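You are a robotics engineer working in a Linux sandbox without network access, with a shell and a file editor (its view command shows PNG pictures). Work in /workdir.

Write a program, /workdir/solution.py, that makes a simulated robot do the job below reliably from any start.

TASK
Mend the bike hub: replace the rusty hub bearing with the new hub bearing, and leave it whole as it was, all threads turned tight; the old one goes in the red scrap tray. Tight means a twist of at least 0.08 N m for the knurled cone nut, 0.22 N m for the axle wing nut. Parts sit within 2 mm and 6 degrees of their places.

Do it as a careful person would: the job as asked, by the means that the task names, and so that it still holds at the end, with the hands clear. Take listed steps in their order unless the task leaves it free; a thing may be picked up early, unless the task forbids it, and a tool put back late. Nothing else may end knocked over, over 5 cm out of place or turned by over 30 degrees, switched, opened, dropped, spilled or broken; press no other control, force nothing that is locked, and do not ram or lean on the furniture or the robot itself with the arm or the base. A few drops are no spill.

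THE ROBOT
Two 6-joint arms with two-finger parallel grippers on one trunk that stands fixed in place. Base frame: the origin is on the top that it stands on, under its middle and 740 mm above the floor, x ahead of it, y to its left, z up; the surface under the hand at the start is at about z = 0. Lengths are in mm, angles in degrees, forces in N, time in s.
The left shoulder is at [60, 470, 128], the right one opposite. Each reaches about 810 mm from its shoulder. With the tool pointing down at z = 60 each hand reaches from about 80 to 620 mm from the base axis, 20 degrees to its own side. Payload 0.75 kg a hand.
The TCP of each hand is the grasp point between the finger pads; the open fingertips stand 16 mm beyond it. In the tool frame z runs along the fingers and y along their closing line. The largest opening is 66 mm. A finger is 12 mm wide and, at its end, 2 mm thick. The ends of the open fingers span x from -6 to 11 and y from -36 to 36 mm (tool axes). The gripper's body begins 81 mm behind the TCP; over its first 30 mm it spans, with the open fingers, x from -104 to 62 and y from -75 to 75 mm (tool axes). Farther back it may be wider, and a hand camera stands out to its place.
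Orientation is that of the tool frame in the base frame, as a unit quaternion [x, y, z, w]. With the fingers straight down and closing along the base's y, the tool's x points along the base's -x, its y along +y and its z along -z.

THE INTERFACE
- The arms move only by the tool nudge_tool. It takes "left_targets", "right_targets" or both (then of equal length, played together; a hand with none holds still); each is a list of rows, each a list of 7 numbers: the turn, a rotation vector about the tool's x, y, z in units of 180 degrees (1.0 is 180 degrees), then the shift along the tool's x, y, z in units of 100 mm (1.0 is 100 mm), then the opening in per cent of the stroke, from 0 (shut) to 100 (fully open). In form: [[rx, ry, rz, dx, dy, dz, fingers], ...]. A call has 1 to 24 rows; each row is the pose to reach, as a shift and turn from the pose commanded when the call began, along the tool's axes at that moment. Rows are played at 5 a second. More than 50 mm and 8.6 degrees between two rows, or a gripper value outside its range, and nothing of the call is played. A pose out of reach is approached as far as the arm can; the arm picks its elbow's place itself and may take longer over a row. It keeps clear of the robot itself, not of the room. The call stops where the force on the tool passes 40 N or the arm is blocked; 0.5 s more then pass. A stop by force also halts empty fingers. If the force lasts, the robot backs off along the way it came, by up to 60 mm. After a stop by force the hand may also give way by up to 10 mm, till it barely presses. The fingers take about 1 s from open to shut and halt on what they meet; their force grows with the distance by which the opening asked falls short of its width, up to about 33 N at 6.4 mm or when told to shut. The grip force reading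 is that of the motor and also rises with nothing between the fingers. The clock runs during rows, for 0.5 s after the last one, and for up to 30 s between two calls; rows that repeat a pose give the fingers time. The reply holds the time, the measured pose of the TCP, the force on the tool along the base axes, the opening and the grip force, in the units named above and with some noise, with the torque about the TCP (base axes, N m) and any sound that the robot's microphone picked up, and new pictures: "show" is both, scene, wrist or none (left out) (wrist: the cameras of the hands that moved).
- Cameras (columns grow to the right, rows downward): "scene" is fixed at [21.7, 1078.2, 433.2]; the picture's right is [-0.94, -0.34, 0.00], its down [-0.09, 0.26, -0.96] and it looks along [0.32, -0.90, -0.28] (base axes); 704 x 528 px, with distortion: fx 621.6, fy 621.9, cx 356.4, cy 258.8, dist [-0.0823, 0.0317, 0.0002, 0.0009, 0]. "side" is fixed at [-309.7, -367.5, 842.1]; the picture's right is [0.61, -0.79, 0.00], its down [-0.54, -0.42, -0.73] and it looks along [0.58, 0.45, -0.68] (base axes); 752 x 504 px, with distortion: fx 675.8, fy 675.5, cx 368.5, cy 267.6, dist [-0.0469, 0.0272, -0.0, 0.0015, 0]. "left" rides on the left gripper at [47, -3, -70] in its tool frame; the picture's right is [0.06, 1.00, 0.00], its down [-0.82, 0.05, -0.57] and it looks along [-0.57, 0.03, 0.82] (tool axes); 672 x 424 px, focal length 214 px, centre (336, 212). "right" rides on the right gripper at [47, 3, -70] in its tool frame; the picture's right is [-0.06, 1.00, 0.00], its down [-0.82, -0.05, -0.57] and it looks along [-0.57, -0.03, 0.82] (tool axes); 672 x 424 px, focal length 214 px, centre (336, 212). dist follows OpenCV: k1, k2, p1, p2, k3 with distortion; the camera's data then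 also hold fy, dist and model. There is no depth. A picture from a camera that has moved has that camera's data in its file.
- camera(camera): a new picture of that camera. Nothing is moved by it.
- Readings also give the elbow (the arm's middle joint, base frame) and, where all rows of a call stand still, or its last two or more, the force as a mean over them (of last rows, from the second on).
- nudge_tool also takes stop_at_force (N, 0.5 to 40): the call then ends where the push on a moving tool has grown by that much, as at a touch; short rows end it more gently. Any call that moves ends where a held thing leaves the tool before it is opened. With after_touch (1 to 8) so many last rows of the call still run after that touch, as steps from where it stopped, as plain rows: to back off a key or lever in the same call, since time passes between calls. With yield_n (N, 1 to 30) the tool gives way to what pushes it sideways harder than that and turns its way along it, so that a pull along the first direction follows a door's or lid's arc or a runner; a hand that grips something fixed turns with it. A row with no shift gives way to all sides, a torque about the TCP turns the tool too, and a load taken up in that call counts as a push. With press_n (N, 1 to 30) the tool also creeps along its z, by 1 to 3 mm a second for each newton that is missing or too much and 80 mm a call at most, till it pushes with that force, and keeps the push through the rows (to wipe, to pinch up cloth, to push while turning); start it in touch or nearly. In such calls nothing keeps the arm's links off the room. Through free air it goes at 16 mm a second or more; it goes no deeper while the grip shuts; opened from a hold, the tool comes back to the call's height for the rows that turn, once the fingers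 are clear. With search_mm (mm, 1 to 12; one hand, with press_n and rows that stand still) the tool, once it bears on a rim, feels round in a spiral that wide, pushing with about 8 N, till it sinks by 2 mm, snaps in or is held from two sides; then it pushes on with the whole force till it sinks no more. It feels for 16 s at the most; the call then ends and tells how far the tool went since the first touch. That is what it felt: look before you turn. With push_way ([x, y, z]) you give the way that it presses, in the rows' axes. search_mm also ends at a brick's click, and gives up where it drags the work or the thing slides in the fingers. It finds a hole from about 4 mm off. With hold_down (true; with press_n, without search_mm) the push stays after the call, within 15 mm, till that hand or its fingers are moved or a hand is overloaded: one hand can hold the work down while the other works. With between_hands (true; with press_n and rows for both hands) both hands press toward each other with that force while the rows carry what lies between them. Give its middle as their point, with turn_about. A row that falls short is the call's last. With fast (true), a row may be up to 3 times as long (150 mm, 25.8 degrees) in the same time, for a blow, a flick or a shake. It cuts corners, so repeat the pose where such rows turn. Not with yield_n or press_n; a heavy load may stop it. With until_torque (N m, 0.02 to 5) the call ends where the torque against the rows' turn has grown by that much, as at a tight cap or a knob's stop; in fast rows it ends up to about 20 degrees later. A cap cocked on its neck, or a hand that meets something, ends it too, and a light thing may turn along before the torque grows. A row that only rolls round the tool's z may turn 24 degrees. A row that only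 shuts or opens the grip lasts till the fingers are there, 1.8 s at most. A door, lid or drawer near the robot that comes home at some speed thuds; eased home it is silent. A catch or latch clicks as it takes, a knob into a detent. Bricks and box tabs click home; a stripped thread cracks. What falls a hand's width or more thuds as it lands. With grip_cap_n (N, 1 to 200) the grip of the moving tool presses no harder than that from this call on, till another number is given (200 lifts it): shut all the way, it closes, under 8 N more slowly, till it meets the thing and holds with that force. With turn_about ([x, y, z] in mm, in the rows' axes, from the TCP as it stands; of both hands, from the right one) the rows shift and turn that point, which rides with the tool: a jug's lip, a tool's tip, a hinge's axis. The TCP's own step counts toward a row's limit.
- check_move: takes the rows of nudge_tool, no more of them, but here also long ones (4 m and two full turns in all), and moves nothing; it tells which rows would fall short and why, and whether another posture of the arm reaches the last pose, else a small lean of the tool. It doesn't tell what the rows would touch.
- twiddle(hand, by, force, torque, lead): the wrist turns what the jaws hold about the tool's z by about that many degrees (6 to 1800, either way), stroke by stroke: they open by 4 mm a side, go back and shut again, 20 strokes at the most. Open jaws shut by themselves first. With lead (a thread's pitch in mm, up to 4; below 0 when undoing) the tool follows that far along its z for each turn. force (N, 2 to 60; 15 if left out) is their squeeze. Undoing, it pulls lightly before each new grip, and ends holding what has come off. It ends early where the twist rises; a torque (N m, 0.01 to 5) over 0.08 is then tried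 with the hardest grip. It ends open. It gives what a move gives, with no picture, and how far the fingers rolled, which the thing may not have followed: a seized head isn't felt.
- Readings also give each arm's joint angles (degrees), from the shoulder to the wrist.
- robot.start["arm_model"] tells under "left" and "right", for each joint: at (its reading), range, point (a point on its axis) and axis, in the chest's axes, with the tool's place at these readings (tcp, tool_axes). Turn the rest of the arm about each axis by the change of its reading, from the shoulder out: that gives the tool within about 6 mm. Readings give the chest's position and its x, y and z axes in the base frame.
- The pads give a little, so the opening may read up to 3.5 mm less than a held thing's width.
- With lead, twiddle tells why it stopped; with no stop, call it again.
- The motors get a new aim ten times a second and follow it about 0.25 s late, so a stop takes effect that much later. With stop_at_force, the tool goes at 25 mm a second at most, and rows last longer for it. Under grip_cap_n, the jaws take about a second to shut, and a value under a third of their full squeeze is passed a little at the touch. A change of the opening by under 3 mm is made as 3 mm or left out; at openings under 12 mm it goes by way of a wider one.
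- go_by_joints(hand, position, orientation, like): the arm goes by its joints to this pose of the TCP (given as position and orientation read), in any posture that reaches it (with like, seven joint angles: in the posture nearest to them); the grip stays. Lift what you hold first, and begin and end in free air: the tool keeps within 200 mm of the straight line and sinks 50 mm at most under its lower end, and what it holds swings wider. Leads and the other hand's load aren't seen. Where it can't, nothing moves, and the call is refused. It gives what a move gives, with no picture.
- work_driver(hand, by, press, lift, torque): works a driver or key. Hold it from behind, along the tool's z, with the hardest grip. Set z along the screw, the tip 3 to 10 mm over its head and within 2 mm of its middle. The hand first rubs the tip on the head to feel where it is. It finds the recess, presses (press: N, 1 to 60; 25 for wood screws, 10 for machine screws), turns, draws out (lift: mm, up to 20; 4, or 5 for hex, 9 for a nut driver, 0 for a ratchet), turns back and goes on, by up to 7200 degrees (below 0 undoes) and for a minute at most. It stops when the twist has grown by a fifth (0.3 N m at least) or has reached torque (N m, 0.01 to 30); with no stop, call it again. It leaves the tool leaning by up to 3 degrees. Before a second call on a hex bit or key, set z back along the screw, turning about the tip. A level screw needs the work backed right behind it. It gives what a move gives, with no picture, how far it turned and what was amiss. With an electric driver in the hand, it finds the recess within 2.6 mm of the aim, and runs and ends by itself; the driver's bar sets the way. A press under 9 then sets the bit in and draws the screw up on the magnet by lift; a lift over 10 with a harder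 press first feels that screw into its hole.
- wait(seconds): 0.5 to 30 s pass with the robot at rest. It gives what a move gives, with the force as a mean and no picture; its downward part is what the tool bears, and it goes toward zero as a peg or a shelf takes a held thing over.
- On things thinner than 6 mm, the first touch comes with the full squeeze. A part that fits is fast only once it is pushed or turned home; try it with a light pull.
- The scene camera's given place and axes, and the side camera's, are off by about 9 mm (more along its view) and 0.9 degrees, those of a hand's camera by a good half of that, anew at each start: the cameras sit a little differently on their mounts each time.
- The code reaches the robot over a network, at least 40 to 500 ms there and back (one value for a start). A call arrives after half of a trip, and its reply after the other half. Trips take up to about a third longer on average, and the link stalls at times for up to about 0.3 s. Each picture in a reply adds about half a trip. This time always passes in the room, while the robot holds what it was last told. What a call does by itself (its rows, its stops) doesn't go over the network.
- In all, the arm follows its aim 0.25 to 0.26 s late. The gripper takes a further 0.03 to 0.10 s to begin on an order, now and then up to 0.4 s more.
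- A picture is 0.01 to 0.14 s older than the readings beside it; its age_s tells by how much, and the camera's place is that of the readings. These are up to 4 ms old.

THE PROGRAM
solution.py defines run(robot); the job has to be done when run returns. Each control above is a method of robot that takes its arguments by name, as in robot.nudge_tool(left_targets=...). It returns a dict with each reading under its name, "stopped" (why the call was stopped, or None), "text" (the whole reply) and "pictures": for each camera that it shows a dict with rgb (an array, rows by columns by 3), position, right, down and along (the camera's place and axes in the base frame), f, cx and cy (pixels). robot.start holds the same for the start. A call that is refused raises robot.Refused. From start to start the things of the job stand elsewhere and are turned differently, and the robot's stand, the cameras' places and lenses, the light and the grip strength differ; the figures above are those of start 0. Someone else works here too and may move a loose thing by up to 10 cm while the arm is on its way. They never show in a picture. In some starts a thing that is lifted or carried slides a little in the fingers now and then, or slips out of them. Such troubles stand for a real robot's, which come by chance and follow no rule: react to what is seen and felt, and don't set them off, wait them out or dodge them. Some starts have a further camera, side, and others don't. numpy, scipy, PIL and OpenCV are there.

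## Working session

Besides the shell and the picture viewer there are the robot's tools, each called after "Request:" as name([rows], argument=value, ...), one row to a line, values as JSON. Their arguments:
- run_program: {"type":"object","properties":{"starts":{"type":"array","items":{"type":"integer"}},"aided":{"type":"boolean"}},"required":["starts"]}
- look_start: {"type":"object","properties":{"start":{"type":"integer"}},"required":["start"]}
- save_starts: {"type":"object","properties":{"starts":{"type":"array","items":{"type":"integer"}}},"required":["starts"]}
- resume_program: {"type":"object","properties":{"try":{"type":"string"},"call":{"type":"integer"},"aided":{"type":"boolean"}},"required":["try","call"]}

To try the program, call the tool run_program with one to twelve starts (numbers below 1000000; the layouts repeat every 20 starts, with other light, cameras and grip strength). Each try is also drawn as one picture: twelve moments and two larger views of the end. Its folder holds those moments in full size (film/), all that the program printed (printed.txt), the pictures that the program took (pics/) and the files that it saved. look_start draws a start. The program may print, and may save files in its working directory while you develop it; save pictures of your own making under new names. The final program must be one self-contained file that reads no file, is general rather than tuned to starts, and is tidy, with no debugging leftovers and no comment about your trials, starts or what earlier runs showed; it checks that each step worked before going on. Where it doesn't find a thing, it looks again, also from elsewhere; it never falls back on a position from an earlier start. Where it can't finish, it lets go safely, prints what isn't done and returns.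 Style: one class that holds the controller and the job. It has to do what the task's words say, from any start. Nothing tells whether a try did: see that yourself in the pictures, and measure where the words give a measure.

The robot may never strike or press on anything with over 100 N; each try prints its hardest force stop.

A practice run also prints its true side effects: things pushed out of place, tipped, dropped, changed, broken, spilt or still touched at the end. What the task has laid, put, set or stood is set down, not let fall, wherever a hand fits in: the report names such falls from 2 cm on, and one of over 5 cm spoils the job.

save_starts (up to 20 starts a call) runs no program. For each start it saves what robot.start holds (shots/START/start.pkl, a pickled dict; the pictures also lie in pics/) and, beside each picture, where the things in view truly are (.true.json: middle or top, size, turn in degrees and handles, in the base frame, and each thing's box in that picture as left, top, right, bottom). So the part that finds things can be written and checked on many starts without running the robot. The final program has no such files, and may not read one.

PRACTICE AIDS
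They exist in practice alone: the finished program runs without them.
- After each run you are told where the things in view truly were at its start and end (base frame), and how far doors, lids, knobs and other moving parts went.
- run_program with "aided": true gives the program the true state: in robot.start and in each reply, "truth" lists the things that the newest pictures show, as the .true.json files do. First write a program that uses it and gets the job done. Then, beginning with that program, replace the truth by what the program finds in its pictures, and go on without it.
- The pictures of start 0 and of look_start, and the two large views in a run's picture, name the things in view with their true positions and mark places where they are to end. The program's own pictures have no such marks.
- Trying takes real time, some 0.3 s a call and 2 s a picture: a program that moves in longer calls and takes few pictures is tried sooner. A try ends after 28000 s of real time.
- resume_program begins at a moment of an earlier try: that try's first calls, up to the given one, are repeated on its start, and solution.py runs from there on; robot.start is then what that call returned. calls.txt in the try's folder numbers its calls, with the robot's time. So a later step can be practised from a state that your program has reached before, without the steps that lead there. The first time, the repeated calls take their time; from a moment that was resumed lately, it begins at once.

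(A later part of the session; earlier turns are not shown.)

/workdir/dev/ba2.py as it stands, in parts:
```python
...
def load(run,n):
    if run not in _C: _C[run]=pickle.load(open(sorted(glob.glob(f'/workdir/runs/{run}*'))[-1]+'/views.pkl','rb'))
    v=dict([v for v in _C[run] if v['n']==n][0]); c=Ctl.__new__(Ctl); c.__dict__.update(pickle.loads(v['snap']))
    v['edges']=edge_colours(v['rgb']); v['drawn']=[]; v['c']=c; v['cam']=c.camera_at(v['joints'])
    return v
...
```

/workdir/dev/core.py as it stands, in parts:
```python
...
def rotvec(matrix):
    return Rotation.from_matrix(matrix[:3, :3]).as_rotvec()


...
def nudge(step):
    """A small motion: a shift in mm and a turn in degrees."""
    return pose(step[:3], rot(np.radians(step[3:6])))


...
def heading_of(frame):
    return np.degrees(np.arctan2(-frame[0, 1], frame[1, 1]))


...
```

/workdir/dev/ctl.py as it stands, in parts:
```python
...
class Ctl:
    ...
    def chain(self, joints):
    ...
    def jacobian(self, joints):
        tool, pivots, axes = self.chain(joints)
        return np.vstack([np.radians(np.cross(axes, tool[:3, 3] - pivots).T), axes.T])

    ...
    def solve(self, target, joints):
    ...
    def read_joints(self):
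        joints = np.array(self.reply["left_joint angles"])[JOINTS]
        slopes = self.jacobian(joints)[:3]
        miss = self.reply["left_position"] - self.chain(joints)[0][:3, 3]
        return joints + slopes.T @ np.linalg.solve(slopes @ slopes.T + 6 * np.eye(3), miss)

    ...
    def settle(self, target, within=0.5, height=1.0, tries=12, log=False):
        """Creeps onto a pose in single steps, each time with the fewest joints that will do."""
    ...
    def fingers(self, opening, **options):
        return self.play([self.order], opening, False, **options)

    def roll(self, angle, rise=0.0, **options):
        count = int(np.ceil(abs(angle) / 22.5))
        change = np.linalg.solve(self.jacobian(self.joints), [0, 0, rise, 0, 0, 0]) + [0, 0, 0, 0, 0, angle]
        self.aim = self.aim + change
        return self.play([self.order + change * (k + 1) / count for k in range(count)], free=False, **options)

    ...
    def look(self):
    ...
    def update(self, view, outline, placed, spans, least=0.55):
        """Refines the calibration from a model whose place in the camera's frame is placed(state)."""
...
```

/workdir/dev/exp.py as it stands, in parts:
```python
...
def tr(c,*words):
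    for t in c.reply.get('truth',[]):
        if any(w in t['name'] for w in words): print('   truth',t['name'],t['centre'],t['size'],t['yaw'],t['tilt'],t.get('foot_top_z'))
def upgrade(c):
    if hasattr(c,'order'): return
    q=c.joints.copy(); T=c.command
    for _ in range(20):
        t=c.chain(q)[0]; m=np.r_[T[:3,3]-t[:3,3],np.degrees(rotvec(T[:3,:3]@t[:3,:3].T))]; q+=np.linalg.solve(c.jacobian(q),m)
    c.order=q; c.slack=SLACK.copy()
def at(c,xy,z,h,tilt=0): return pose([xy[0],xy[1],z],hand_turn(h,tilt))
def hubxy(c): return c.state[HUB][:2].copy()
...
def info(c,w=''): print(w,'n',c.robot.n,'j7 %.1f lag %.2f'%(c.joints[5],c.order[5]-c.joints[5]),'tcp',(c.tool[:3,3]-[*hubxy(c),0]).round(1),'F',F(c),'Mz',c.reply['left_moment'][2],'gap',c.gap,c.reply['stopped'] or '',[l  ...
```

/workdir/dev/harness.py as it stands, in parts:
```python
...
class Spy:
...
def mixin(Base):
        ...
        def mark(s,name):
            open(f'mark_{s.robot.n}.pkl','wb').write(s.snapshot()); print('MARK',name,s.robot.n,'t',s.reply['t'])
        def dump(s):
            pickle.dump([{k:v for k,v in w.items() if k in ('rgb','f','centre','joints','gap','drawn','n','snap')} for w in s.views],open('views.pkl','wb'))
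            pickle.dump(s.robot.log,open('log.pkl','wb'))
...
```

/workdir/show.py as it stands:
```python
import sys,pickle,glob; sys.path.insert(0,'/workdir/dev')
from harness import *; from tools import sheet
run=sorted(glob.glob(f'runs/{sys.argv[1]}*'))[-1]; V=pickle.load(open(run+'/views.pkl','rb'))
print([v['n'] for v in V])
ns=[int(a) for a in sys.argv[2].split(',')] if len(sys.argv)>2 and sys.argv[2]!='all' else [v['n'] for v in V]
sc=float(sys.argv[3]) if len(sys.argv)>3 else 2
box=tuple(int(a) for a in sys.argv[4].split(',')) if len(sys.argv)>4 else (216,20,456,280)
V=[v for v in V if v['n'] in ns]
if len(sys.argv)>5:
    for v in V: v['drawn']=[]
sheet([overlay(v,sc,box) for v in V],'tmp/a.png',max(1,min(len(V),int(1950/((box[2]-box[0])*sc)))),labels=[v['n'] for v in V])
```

```bash
cd /workdir; head -34 runs/025_start0/printed.txt; python3 show.py 025 all 1.6 216,60,456,280
```

```text
resumed at 750 1137.0 1137.0
left True (array([-0.16,  0.05,  0.36, -0.02,  0.  ,  0.09]), np.float64(0.8005050505050505), 396)
see 0.9642857142857143 {'place': array([302.94, 226.87,   0.26]), 'turn': np.float64(7.324463882892426e-09)}
see 0.9642857142857143 {'place': array([302.75, 227.08,   0.48]), 'turn': np.float64(-3.2936636019080436e-07)}
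see 0.9821428571428571 {'place': array([302.54, 227.21,   0.57]), 'turn': np.float64(-6.666388071380072e-07)} [302.36 227.35  19.01] [-1.6  0.7  1.2]
grasp [-1.33 -0.78 18.49]
held 0.96875 [-1.36 -0.04 18.38] (array([-0.02, -0.04,  0.11,  0.06, -0.04, -0.  ]), np.float64(0.96875), 32) 20.4
held 1.0 [-1.38 -0.03 18.35] (array([ 0.02, -0.02,  0.04, -0.02,  0.02, -0.  ]), np.float64(1.0), 32) 20.4
1.0 [-1.4  -0.08 18.42] (array([-0.03, -0.03, -0.07, -0.05, -0.01,  0.  ]), np.float64(1.0), 32)
True (array([ 0.07, -0.36,  0.43, -0.02, -0.04,  0.06]), np.float64(0.7847025495750708), 353)
0.96875 [-1.37 -0.07 18.41] (array([-0.01,  0.02,  0.01, -0.04, -0.02, -0.  ]), np.float64(0.96875), 32)
True (array([-0.08,  0.06, -0.07,  0.01,  0.  ,  0.05]), np.float64(0.7993311036789298), 299)
hover n 781 part-hub [  0.25   0.16 167.32] axis [-0.14  0.72] F [ 0.7 -1.3  2.8] M [-0.08, 0.09, 0.02] gap 20.4 None
MARK spacer over axle 781 t 1177.1
163 n 782 part-hub [ -0.67   0.56 163.14] axis [-0.1   0.62] F [ 2.1 -1.9  5.4] M [0.3, 0.1, -0.05] gap 20.4 None
158 n 783 part-hub [ -0.45   0.92 157.84] axis [-0.22  0.65] F [ 1.7 -4.1  4.5] M [0.27, 0.14, -0.02] gap 20.4 None
150 n 784 part-hub [ -0.37   1.01 151.19] axis [-0.29  0.76] F [ 2.6 -3.3  5. ] M [0.27, 0.12, -0.01] gap 20.4 None
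144 n 785 part-hub [ -0.45   0.89 144.63] axis [-0.19  0.59] F [-0.2 -1.9  7.2] M [0.33, 0.13, 0.0] gap 20.4 None
140 n 786 part-hub [ -0.2    0.46 144.25] axis [-0.35  0.9 ] F [ 1.6 -4.  16.3] M [0.51, 0.18, 0.03] gap 20.4 None
   truth axle spacer [260.0, 100.0, 150.0] [21.0, 21.0, 12.0] -60.0 0 [144.0, 156.0]
left True (array([-0.27, -0.31,  0.42, -0.05,  0.03,  0.1 ]), np.float64(0.837772397094431), 413)
see 0.8916666666666667 {'place': array([352.28, 176.18,  -0.07]), 'turn': np.float64(-30.308685412263042)}
see 0.8916666666666667 {'place': array([352.33, 176.2 ,  -0.13]), 'turn': np.float64(-30.424944350388554)}
see 0.9 {'place': array([352.31, 175.98,  -0.14]), 'turn': np.float64(-30.561179762708615)} [352.37 175.46  19.24] [ 4.8 -4.2 -2.2]
grasp [ 0.94  1.31 19.52]
held 0.8673469387755102 [ 0.93  0.07 19.38] (array([-0.  ,  0.07,  0.13, -0.1 ,  0.81,  0.27]), np.float64(0.8673469387755102), 98) 15.2
held 0.8367346938775511 [ 1.14  0.01 19.24] (array([-0.21, -0.05,  0.13, -0.06,  0.41,  0.09]), np.float64(0.8367346938775511), 98) 15.2
0.8673469387755102 [ 1.33 -0.   19.05] (array([-0.21, -0.01,  0.18, -0.02,  0.35,  0.27]), np.float64(0.8673469387755102), 98)
True (array([ 0.02, -0.11,  0.08,  0.06,  0.01,  0.11]), np.float64(0.8016759776536313), 358)
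0.8571428571428571 [ 1.45  0.02 18.93] (array([-0.13,  0.02,  0.11,  0.01,  0.21,  0.15]), np.float64(0.8571428571428571), 98)
True (array([ 0.19, -0.02,  0.06,  0.08,  0.  ,  0.09]), np.float64(0.7966666666666666), 300)
hover n 837 part-hub [  0.15  -0.22 168.17] axis [0.68 3.02] F [-4.3  8.4 -2.9] M [0.31, 0.03, -0.02] gap 15.2 None
MARK wing over axle 837 t 1250.8
165 n 838 part-hub [ -0.38  -1.16 165.02] axis [0.43 3.96] F [  8.1 -16.6   3.3] M [0.29, 0.08, 0.01] gap 14.8 None
[754, 757, 763, 767, 769, 771, 775, 779, 787, 790, 793, 798, 811, 813, 815, 821, 829, 841, 849]
```

View /workdir/tmp/a.png

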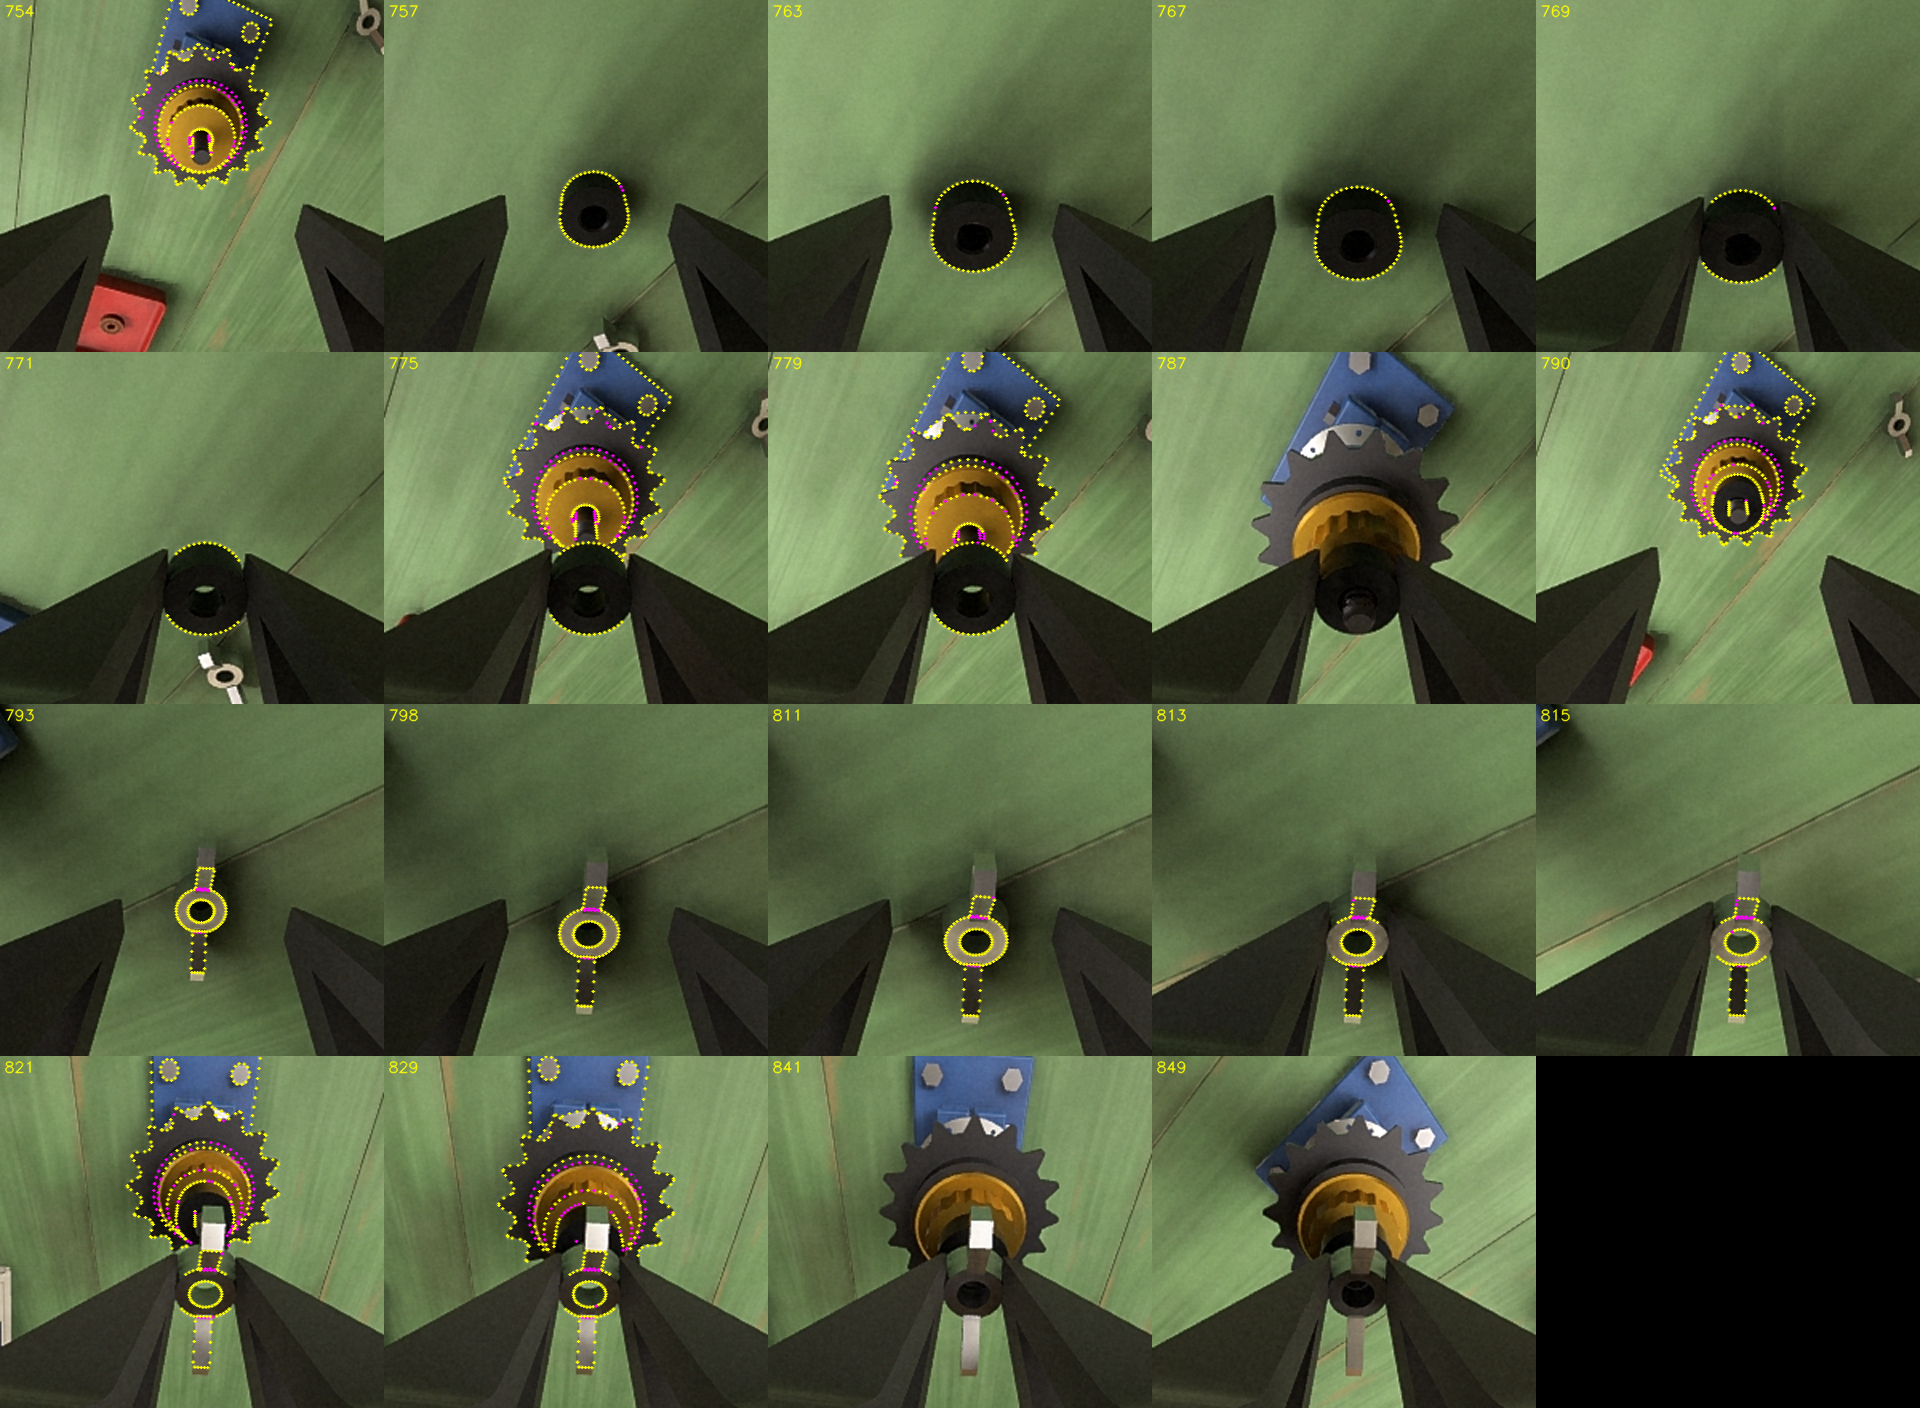

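```bash
cd /workdir; cat > solution.py <<'E'
import sys; sys.path.insert(0,'/workdir/dev')
from exp import *
def run(robot):
    c=mixin(Ctl)(robot); upgrade(c)
    try:
        c.held=None; c.stack.append('wing')
        c.fingers(66); c.roll(180); z=163.2+18.5
        for k in range(16):
            c.aim=c.joints.copy(); c.settle(at(c,hubxy(c),z,heading_of(c.tool)),within=1,tries=3)
            if k>=9: c.mark('stroke %d'%k)
            c.fingers(0); info(c,'shut')
            ok=c.roll(-180,-.62,until_torque=.12); info(c,k); z-=.62
            if not ok: break
            c.fingers(66); c.roll(180)
        c.look(); tr(c,'wing'); c.mark('seat')
        for k in range(40):
            c.roll(-2); info(c)
            if k%4==3: c.look(); tr(c,'wing')
            if abs(c.reply['left_moment'][2])>.9: break
        c.look(); tr(c,'wing'); c.mark('tight')
        for k in range(20):
            c.roll(2.5); info(c)
        c.look(); tr(c,'wing')
    finally: c.dump()
E
echo /workdir/runs/025_start0/mark_849.pkl > resume.txt
```

```text
(no output)
```

Request:
resume_program(try="025_start0", call=849, aided=true)

```text
start 0: the program ran to its end; ended at 1436 s after 129 calls; force stops 0; side effects: bh wing is still touched; picture: runs/026_start0/film.png
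truly, at the start (base frame, mm): new hub bearing middle [209.0, 139.0, 5.0], turned 115.0 degrees; flanged hub shell middle [260.0, 100.0, 93.0], turned -90.0 degrees; three-lug sprocket middle [260.0, 100.0, 123.0], turned -90.0 degrees; axle spacer middle [260.0, 100.0, 150.0], turned -90.0 degrees; knurled cone nut middle [260.0, 100.0, 137.0], turned -90.0 degrees; axle wing nut middle [260.0, 100.0, 166.0], turned -90.0 degrees; scrap top [255.0, -190.0, 4.0], turned -90.0 degrees; red scrap tray middle [255.0, -190.0, 13.0], turned -90.0 degrees; bike hub leaflet middle [572.0, 400.0, 133.0], turned -104.0 degrees
truly, at the end (base frame, mm): flanged hub shell middle [260.0, 99.0, 93.0], turned -89.0 degrees; three-lug sprocket middle [260.0, 99.0, 123.0], turned -89.0 degrees; axle spacer middle [260.0, 100.0, 150.0], turned -42.0 degrees; knurled cone nut middle [260.0, 100.0, 137.0], turned -20.0 degrees; axle wing nut middle [260.0, 100.0, 166.0], turned -159.0 degrees; rusty hub bearing middle [260.0, -194.0, 9.0], turned -140.0 degrees; scrap top [255.0, -190.0, 4.0], turned -90.0 degrees; red scrap tray middle [255.0, -190.0, 13.0], turned -90.0 degrees; bike hub leaflet middle [572.0, 400.0, 133.0], turned -104.0 degrees
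 truth axle wing nut [260.0, 100.0, 166.0] [46.0, 17.0, 19.0] -172.0 0 [156.0, 175.0]
 n 952 j7 -134.1 lag -5.90 tcp [  4.4  -0.5 177.2] F [ 2.2 -5.   0.9] Mz 0.82 gap 14.0  
 n 953 j7 -136.1 lag -5.90 tcp [  4.4  -0.7 177.2] F [ 3.3 -8.7  0.8] Mz 0.86 gap 14.0  
 n 954 j7 -138.0 lag -6.00 tcp [  4.4  -0.7 177.2] F [ 1.5 -2.3 -0.5] Mz 0.84 gap 14.2  
 n 955 j7 -139.9 lag -6.10 tcp [  4.3  -0.8 177.2] F [ 0.5 -2.2  0.1] Mz 0.84 gap 14.4  
   truth axle wing nut [260.0, 100.0, 166.0] [46.0, 17.0, 19.0] -179.0 0 [156.0, 175.0]
   truth axle wing nut [260.0, 100.0, 166.0] [46.0, 17.0, 19.0] -179.0 0 [156.0, 175.0]
MARK tight 957 t 1416.3
 n 958 j7 -140.5 lag -3.00 tcp [  4.3  -1.  177.2] F [ 2.6 -3.2  0. ] Mz 0.38 gap 14.4  
 n 959 j7 -139.0 lag -2.00 tcp [  4.3  -1.1 177.3] F [ 3.7 -4.1 -0.3] Mz 0.27 gap 14.0  
 n 960 j7 -137.2 lag -1.30 tcp [  4.4  -1.3 177.3] F [ 5.6 -7.7  0.3] Mz 0.12 gap 13.6  
 n 961 j7 -135.3 lag -0.70 tcp [  4.7  -1.1 177.3] F [ 1.5 -0.8 -0.2] Mz 0.04 gap 13.2  
 n 962 j7 -132.9 lag -0.60 tcp [  5.2  -1.3 177.5] F [ 2.1 -0.7 -0.3] Mz -0.02 gap 12.8  
 n 963 j7 -130.6 lag -0.40 tcp [  5.7  -1.4 177.9] F [ 2.8 -0.6  0.5] Mz -0.08 gap 12.4  
 n 964 j7 -128.4 lag -0.10 tcp [  6.1  -1.4 178.2] F [ 3.9 -1.6 -0.5] Mz -0.13 gap 12.0  
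 n 965 j7 -123.4 lag -2.60 tcp [ 11.    0.6 178.7] F [ 4.1 -4.2 -0.6] Mz 0.32 gap 4.0  
 n 966 j7 -121.2 lag -2.30 tcp [ 10.9   0.5 178.7] F [ 8.1 -7.7  1.4] Mz 0.27 gap 3.6  
 n 967 j7 -119.4 lag -1.60 tcp [ 10.8   0.2 178.7] F [ 5.9 -6.3  0.7] Mz 0.1 gap 3.2  
 n 968 j7 -118.1 lag -0.40 tcp [ 10.8   0.2 178.7] F [ 6.6 -5.9  0.8] Mz -0.01 gap 3.2  
 n 969 j7 -116.8 lag 0.80 tcp [ 10.7   0.2 178.7] F [ 7.  -3.7 -1.1] Mz -0.29 gap 3.2  
 n 970 j7 -114.4 lag 0.90 tcp [ 10.7   0.5 178.7] F [ 6.9 -5.7 -0.1] Mz -0.3 gap 3.2  
 n 971 j7 -112.2 lag 1.20 tcp [ 10.7   0.9 178.7] F [ 4.   1.7 -3.7] Mz -0.28 gap 3.2  
 n 972 j7 -109.3 lag 0.80 tcp [ 10.5   1.5 178.6] F [ 4.   1.3 -4.1] Mz -0.28 gap 3.2  
 n 973 j7 -107.4 lag 1.40 tcp [ 10.5   1.8 178.6] F [ 8.6 -7.9  5.6] Mz -0.35 gap 3.2  
 n 974 j7 -104.9 lag 1.40 tcp [ 10.5   2.2 178.6] F [ 9.3 -8.3  7.5] Mz -0.31 gap 3.4  
 n 975 j7 -101.9 lag 0.90 tcp [ 10.1   2.7 178.7] F [ 11.7 -13.4   9.2] Mz -0.26 gap 3.4  
 n 976 j7 -99.8 lag 1.30 tcp [ 10.    3.1 178.7] F [ 9.2 -7.8  7.7] Mz -0.28 gap 3.2  
 n 977 j7 -97.0 lag 1.00 tcp [  9.9   3.6 178.6] F [ 7.2 -3.5  6.9] Mz -0.29 gap 3.2  
   truth axle wing nut [260.0, 100.0, 166.0] [46.0, 17.0, 19.0] -159.0 0 [156.0, 175.0]
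```

```bash
cd /workdir; cat runs/026_start0/printed.txt | sed 's/F \[[^]]*\]//'
```

```text
resumed at 849 1264.1 1264.1
shut n 853 j7 17.6 lag -0.71 tcp [ -0.4   0.3 181.7]  Mz 0.0 gap 15.2  
0 n 854 j7 -162.0 lag -1.11 tcp [ -0.1   0.1 181.2]  Mz 0.06 gap 15.2  
shut n 857 j7 17.3 lag -0.41 tcp [  0.8  -0.3 182. ]  Mz -0.01 gap 15.0  
1 n 858 j7 -162.2 lag -0.91 tcp [ -0.7   0.8 181.5]  Mz 0.03 gap 15.0  
shut n 862 j7 16.9 lag -0.58 tcp [  0.1   0.  181.3]  Mz -0.01 gap 14.8  
2 n 863 j7 -162.6 lag -1.08 tcp [ -0.4   0.2 180.8]  Mz 0.01 gap 14.8  
shut n 866 j7 16.8 lag -0.48 tcp [ -0.5   0.4 180.3]  Mz -0.03 gap 15.2  
3 n 867 j7 -162.7 lag -0.98 tcp [  0.   -0.1 179.7]  Mz 0.03 gap 15.0  
shut n 870 j7 16.7 lag -0.38 tcp [ -0.1   0.2 179.1]  Mz -0.02 gap 15.2  
4 n 871 j7 -162.7 lag -0.98 tcp [ -0.1   0.  178.6]  Mz 0.04 gap 15.2  
shut n 874 j7 16.8 lag -0.48 tcp [  0.2   0.  177.9]  Mz 0.03 gap 15.4  
5 n 875 j7 -162.7 lag -0.99 tcp [ -0.1   0.4 177.3]  Mz 0.03 gap 15.2  
shut n 878 j7 16.5 lag -0.19 tcp [  0.6  -0.3 178.1]  Mz -0.02 gap 15.2  
6 n 879 j7 -162.7 lag -0.99 tcp [ -0.8   0.8 177.7]  Mz 0.03 gap 15.2  
shut n 883 j7 16.1 lag -0.40 tcp [ -0.8   0.7 176.3]  Mz 0.0 gap 15.4  
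7 n 884 j7 -163.2 lag -1.10 tcp [  0.5  -0.6 175.9]  Mz 0.04 gap 15.4  
shut n 890 j7 15.3 lag -0.29 tcp [  0.1   0.3 178.6]  Mz -0.03 gap 14.6  
8 n 891 j7 -164.0 lag -0.99 tcp [  0.2  -0.  178.3]  Mz 0.04 gap 14.6  
MARK stroke 9 896 t 1353.3
shut n 897 j7 14.9 lag -0.07 tcp [  0.2  -0.2 174.8]  Mz 0.01 gap 15.6  
9 n 898 j7 -164.0 lag -1.17 tcp [ -0.4  -0.  174.5]  Mz 0.05 gap 15.4  
MARK stroke 10 903 t 1364.1
shut n 904 j7 14.6 lag -0.25 tcp [  0.    0.2 176.7]  Mz 0.02 gap 14.8  
10 n 905 j7 -66.0 lag 0.00 tcp [  1.2   1.2 176.5]  Mz -0.11 gap 14.6 stopped in row 5 (left hand): the torque grew by the amount asked; the commanded pose is now the measured one 
   truth axle wing nut [260.0, 100.0, 166.0] [46.0, 17.0, 19.0] -128.0 0 [156.0, 175.0]
MARK seat 906 t 1368.3
 n 907 j7 -66.2 lag -1.80 tcp [  1.2   1.1 176.5]  Mz 0.13 gap 14.6  
 n 908 j7 -68.1 lag -1.90 tcp [  1.    1.  176.6]  Mz 0.2 gap 14.6  
 n 909 j7 -69.3 lag -2.70 tcp [  1.    1.  176.6]  Mz 0.25 gap 14.6  
 n 910 j7 -71.2 lag -2.80 tcp [  1.    1.  176.7]  Mz 0.29 gap 14.6  
   truth axle wing nut [260.0, 100.0, 166.0] [46.0, 17.0, 19.0] -128.0 0 [156.0, 175.0]
 n 912 j7 -73.0 lag -3.00 tcp [  1.2   1.1 176.7]  Mz 0.33 gap 14.8  
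 n 913 j7 -75.4 lag -2.60 tcp [  1.5   1.3 176.8]  Mz 0.28 gap 14.8  
 n 914 j7 -77.1 lag -2.90 tcp [  1.6   1.4 176.8]  Mz 0.29 gap 15.0  
 n 915 j7 -79.3 lag -2.70 tcp [  1.7   1.4 177.1]  Mz 0.26 gap 15.2  
   truth axle wing nut [260.0, 100.0, 166.0] [46.0, 17.0, 19.0] -129.0 0 [156.0, 175.0]
 n 917 j7 -81.7 lag -2.30 tcp [  2.    1.5 177.1]  Mz 0.21 gap 15.2  
 n 918 j7 -83.9 lag -2.10 tcp [  2.2   1.5 177. ]  Mz 0.19 gap 15.2  
 n 919 j7 -86.2 lag -1.80 tcp [  4.    2.8 177.3]  Mz 0.21 gap 14.0  
 n 920 j7 -86.8 lag -3.20 tcp [  4.    2.8 177.3]  Mz 0.41 gap 13.6  
   truth axle wing nut [260.0, 100.0, 166.0] [46.0, 17.0, 19.0] -129.0 0 [156.0, 175.0]
 n 922 j7 -88.6 lag -3.40 tcp [  4.1   2.6 177.4]  Mz 0.42 gap 13.6  
 n 923 j7 -90.4 lag -3.60 tcp [  4.3   2.6 177.4]  Mz 0.5 gap 13.6  
 n 924 j7 -92.2 lag -3.80 tcp [  4.3   2.4 177.3]  Mz 0.47 gap 13.6  
 n 925 j7 -94.1 lag -3.90 tcp [  4.4   2.3 177.3]  Mz 0.48 gap 13.6  
   truth axle wing nut [260.0, 100.0, 166.0] [46.0, 17.0, 19.0] -136.0 0 [156.0, 175.0]
 n 927 j7 -96.2 lag -3.80 tcp [  4.4   2.2 177.3]  Mz 0.53 gap 13.6  
 n 928 j7 -97.9 lag -4.10 tcp [  4.6   1.9 177.2]  Mz 0.53 gap 13.6  
 n 929 j7 -99.9 lag -4.10 tcp [  4.5   1.7 177.2]  Mz 0.51 gap 13.6  
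 n 930 j7 -102.0 lag -4.00 tcp [  4.6   1.6 177.2]  Mz 0.57 gap 13.6  
   truth axle wing nut [260.0, 100.0, 166.0] [46.0, 17.0, 19.0] -144.0 0 [156.0, 175.0]
 n 932 j7 -103.8 lag -4.20 tcp [  4.6   1.5 177.2]  Mz 0.57 gap 13.6  
 n 933 j7 -105.5 lag -4.50 tcp [  4.6   1.3 177.3]  Mz 0.6 gap 13.6  
 n 934 j7 -107.7 lag -4.30 tcp [  4.7   1.2 177.3]  Mz 0.6 gap 13.6  
 n 935 j7 -109.0 lag -5.00 tcp [  4.7   1.1 177.3]  Mz 0.59 gap 13.6  
   truth axle wing nut [260.0, 100.0, 166.0] [46.0, 17.0, 19.0] -151.0 0 [156.0, 175.0]
 n 937 j7 -110.9 lag -5.10 tcp [  4.7   1.  177.2]  Mz 0.67 gap 13.6  
 n 938 j7 -113.3 lag -4.70 tcp [  4.7   0.8 177.3]  Mz 0.66 gap 13.6  
 n 939 j7 -115.0 lag -5.00 tcp [  4.5   0.7 177.4]  Mz 0.68 gap 13.6  
 n 940 j7 -116.9 lag -5.10 tcp [  4.6   0.6 177.4]  Mz 0.67 gap 13.6  
   truth axle wing nut [260.0, 100.0, 166.0] [46.0, 17.0, 19.0] -158.0 0 [156.0, 175.0]
 n 942 j7 -118.8 lag -5.20 tcp [  4.5   0.5 177.4]  Mz 0.74 gap 13.6  
 n 943 j7 -120.4 lag -5.60 tcp [  4.6   0.3 177.3]  Mz 0.77 gap 13.6  
 n 944 j7 -122.4 lag -5.60 tcp [  4.6   0.2 177.3]  Mz 0.74 gap 13.6  
 n 945 j7 -124.5 lag -5.50 tcp [  4.8  -0.1 177.2]  Mz 0.76 gap 13.6  
   truth axle wing nut [260.0, 100.0, 166.0] [46.0, 17.0, 19.0] -165.0 0 [156.0, 175.0]
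 n 947 j7 -126.1 lag -5.90 tcp [  4.8  -0.2 177.2]  Mz 0.79 gap 13.8  
 n 948 j7 -128.1 lag -5.90 tcp [  4.7  -0.4 177.2]  Mz 0.77 gap 13.8  
 n 949 j7 -129.9 lag -6.10 tcp [  4.7  -0.4 177.2]  Mz 0.81 gap 13.8  
 n 950 j7 -131.9 lag -6.10 tcp [  4.7  -0.6 177.2]  Mz 0.82 gap 14.0  
   truth axle wing nut [260.0, 100.0, 166.0] [46.0, 17.0, 19.0] -172.0 0 [156.0, 175.0]
 n 952 j7 -134.1 lag -5.90 tcp [  4.4  -0.5 177.2]  Mz 0.82 gap 14.0  
 n 953 j7 -136.1 lag -5.90 tcp [  4.4  -0.7 177.2]  Mz 0.86 gap 14.0  
 n 954 j7 -138.0 lag -6.00 tcp [  4.4  -0.7 177.2]  Mz 0.84 gap 14.2  
 n 955 j7 -139.9 lag -6.10 tcp [  4.3  -0.8 177.2]  Mz 0.84 gap 14.4  
   truth axle wing nut [260.0, 100.0, 166.0] [46.0, 17.0, 19.0] -179.0 0 [156.0, 175.0]
   truth axle wing nut [260.0, 100.0, 166.0] [46.0, 17.0, 19.0] -179.0 0 [156.0, 175.0]
MARK tight 957 t 1416.3
 n 958 j7 -140.5 lag -3.00 tcp [  4.3  -1.  177.2]  Mz 0.38 gap 14.4  
 n 959 j7 -139.0 lag -2.00 tcp [  4.3  -1.1 177.3]  Mz 0.27 gap 14.0  
 n 960 j7 -137.2 lag -1.30 tcp [  4.4  -1.3 177.3]  Mz 0.12 gap 13.6  
 n 961 j7 -135.3 lag -0.70 tcp [  4.7  -1.1 177.3]  Mz 0.04 gap 13.2  
 n 962 j7 -132.9 lag -0.60 tcp [  5.2  -1.3 177.5]  Mz -0.02 gap 12.8  
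 n 963 j7 -130.6 lag -0.40 tcp [  5.7  -1.4 177.9]  Mz -0.08 gap 12.4  
 n 964 j7 -128.4 lag -0.10 tcp [  6.1  -1.4 178.2]  Mz -0.13 gap 12.0  
 n 965 j7 -123.4 lag -2.60 tcp [ 11.    0.6 178.7]  Mz 0.32 gap 4.0  
 n 966 j7 -121.2 lag -2.30 tcp [ 10.9   0.5 178.7]  Mz 0.27 gap 3.6  
 n 967 j7 -119.4 lag -1.60 tcp [ 10.8   0.2 178.7]  Mz 0.1 gap 3.2  
 n 968 j7 -118.1 lag -0.40 tcp [ 10.8   0.2 178.7]  Mz -0.01 gap 3.2  
 n 969 j7 -116.8 lag 0.80 tcp [ 10.7   0.2 178.7]  Mz -0.29 gap 3.2  
 n 970 j7 -114.4 lag 0.90 tcp [ 10.7   0.5 178.7]  Mz -0.3 gap 3.2  
 n 971 j7 -112.2 lag 1.20 tcp [ 10.7   0.9 178.7]  Mz -0.28 gap 3.2  
 n 972 j7 -109.3 lag 0.80 tcp [ 10.5   1.5 178.6]  Mz -0.28 gap 3.2  
 n 973 j7 -107.4 lag 1.40 tcp [ 10.5   1.8 178.6]  Mz -0.35 gap 3.2  
 n 974 j7 -104.9 lag 1.40 tcp [ 10.5   2.2 178.6]  Mz -0.31 gap 3.4  
 n 975 j7 -101.9 lag 0.90 tcp [ 10.1   2.7 178.7]  Mz -0.26 gap 3.4  
 n 976 j7 -99.8 lag 1.30 tcp [ 10.    3.1 178.7]  Mz -0.28 gap 3.2  
 n 977 j7 -97.0 lag 1.00 tcp [  9.9   3.6 178.6]  Mz -0.29 gap 3.2  
   truth axle wing nut [260.0, 100.0, 166.0] [46.0, 17.0, 19.0] -159.0 0 [156.0, 175.0]
```

```bash
cd /workdir; cat runs/0{16,17,18,19,20,21,22,23,24,25,26}*/trace.txt | grep -o "\['.*'\]$" | sort | uniq -c | sort -rn | cut -c1-260 | head -20
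cat > tmp/kp.py <<'E'
import sys; sys.path.insert(0,'/workdir/dev')
from ba2 import *
import os
for run,mark in (('021','019_start0/mark_503'),('026','025_start0/mark_849'),('018','016_start0/mark_418'),('020','019_start0/mark_503')):
    c=Ctl.__new__(Ctl); c.__dict__.update(pickle.load(open(f'/workdir/runs/{mark}.pkl','rb')))
    L=pickle.load(open(glob.glob(f'/workdir/runs/{run}*')[0]+'/log.pkl','rb'))
    T=c.chain(c.order)[0]; q=c.order.copy(); X=[];Y=[]
    for n,k,kw,r in L:
        row=np.array(kw['left_targets'][-1]); T=T@nudge(np.r_[row[3:6]*100,row[:3]*180]); c.reply=r; j=c.read_joints()
        if r['stopped']: T=c.chain(j)[0]; continue
        q=j.copy()
        for _ in range(10):
            t=c.chain(q)[0]; q+=np.linalg.solve(c.jacobian(q),np.r_[T[:3,3]-t[:3,3],np.degrees(rotvec(T[:3,:3]@t[:3,:3].T))])
        J=c.jacobian(j); tau=np.degrees(J[:3].T)@np.array(r['left_wrist_force'])/1000+J[3:].T@np.array(r['left_moment'])
        X.append(j-q); Y.append(tau)
    X=np.array(X);Y=np.array(Y)
    print(run,len(X))
    for i in range(6):
        p=np.polyfit(Y[:,i],X[:,i],1); print('  joint',i,'deg/Nm %.2f'%p[0],'off %.2f'%p[1],'res %.2f'%np.std(X[:,i]-np.polyval(p,Y[:,i])),'tau range',Y[:,i].min().round(2),Y[:,i].max().round(2))
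E
python3 tmp/kp.py; python3 tmp/lay.py
```

```text
      1 ['stopped in row 9 (left hand): the torque grew by the amount asked; the commanded pose is now the measured one']
      1 ['stopped in row 6 (left hand): the arm was blocked; the commanded pose is now the measured one']
      1 ['stopped in row 5 (left hand): the torque grew by the amount asked; the commanded pose is now the measured one']
      1 ['stopped in row 5 (left hand): the force on the tool passed its limit at 41 N (the readings are from after the stop); the commanded pose is now the measured one']
      1 ['stopped in row 16 (left hand): the arm was blocked (hand on the other arm); the commanded pose is now the measured one']
021 58
  joint 0 deg/Nm 0.37 off 0.31 res 0.29 tau range -0.49 1.05
  joint 1 deg/Nm 0.21 off -1.32 res 0.61 tau range -12.64 2.71
  joint 2 deg/Nm 0.13 off 0.18 res 0.20 tau range -8.6 5.38
  joint 3 deg/Nm -0.33 off -0.25 res 0.20 tau range -0.7 0.7
  joint 4 deg/Nm -0.01 off 0.73 res 0.42 tau range -3.62 2.76
  joint 5 deg/Nm 1.84 off 0.42 res 0.33 tau range -0.06 0.1
026 128
  joint 0 deg/Nm 0.71 off 0.20 res 0.23 tau range -1.75 0.58
  joint 1 deg/Nm -0.18 off -0.78 res 0.77 tau range -2.97 1.87
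  joint 2 deg/Nm 0.08 off 0.07 res 0.26 tau range -6.41 3.96
  joint 3 deg/Nm 0.50 off -0.06 res 0.12 tau range -1.03 0.47
  joint 4 deg/Nm 0.29 off 0.03 res 0.46 tau range -3.13 2.17
  joint 5 deg/Nm 6.57 off 0.56 res 0.32 tau range -0.36 0.86
018 36
  joint 0 deg/Nm -0.08 off 0.14 res 0.26 tau range -2.16 1.8
  joint 1 deg/Nm 0.39 off -1.16 res 0.80 tau range -1.69 11.11
  joint 2 deg/Nm 0.12 off 0.45 res 0.69 tau range -4.84 4.79
  joint 3 deg/Nm -0.04 off -0.34 res 0.32 tau range -0.41 1.43
  joint 4 deg/Nm 0.13 off 0.27 res 0.68 tau range -3.98 4.16
  joint 5 deg/Nm 0.07 off 0.53 res 0.41 tau range -0.06 0.09
020 11
  joint 0 deg/Nm 0.45 off 0.17 res 0.23 tau range -0.66 1.72
  joint 1 deg/Nm 0.34 off -0.59 res 0.16 tau range -8.81 -3.47
  joint 2 deg/Nm 0.02 off -0.49 res 0.19 tau range -5.43 -2.95
  joint 3 deg/Nm 1.12 off 0.82 res 0.23 tau range -1.96 -0.93
  joint 4 deg/Nm 0.26 off 1.53 res 0.25 tau range -0.12 2.27
  joint 5 deg/Nm 4.60 off -0.10 res 0.22 tau range -0.31 0.07
0 [260. 100.] -104.0 [206, 259, 283, 320, 340, 362]
1 [160. 150.] -97.0 [181, 209, 226, 256, 272, 291]
2 [110.  50.] -107.0 [143, 189, 212, 248, 268, 290]
3 [160. 100.] -98.0 [172, 191, 206, 233, 249, 267]
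4 [210. 150.] -88.0 [154, 226, 256, 299, 322, 347]
5 [260. 200.] -90.0 [207, 279, 308, 351, 374, 399]
6 [210.  50.] -100.0 [102, 175, 204, 247, 270, 295]
7 [210. 150.] -100.0 [199, 209, 219, 241, 254, 270]
8 [210. 150.] -98.0 [187, 221, 240, 271, 289, 309]
9 [160. 100.] -104.0 [155, 206, 229, 267, 287, 310]
10 [260. 150.] -89.0 [184, 232, 254, 290, 309, 331]
11 [160. 150.] -94.0 [68, 141, 170, 214, 237, 261]
12 [260. 100.] -94.0 [169, 230, 256, 296, 317, 341]
13 [210. 150.] -89.0 [164, 227, 253, 294, 315, 339]
14 [260. 100.] -90.0 [160, 203, 225, 260, 279, 301]
15 [210.  50.] -86.0 [189, 262, 291, 335, 358, 382]
16 [160. 200.] -110.0 [174, 222, 245, 281, 300, 322]
17 [210. 200.] -108.0 [139, 188, 211, 248, 268, 291]
18 [260. 100.] -93.0 [230, 303, 332, 375, 398, 423]
19 [260. 100.] -81.0 [153, 225, 254, 298, 321, 345]
```

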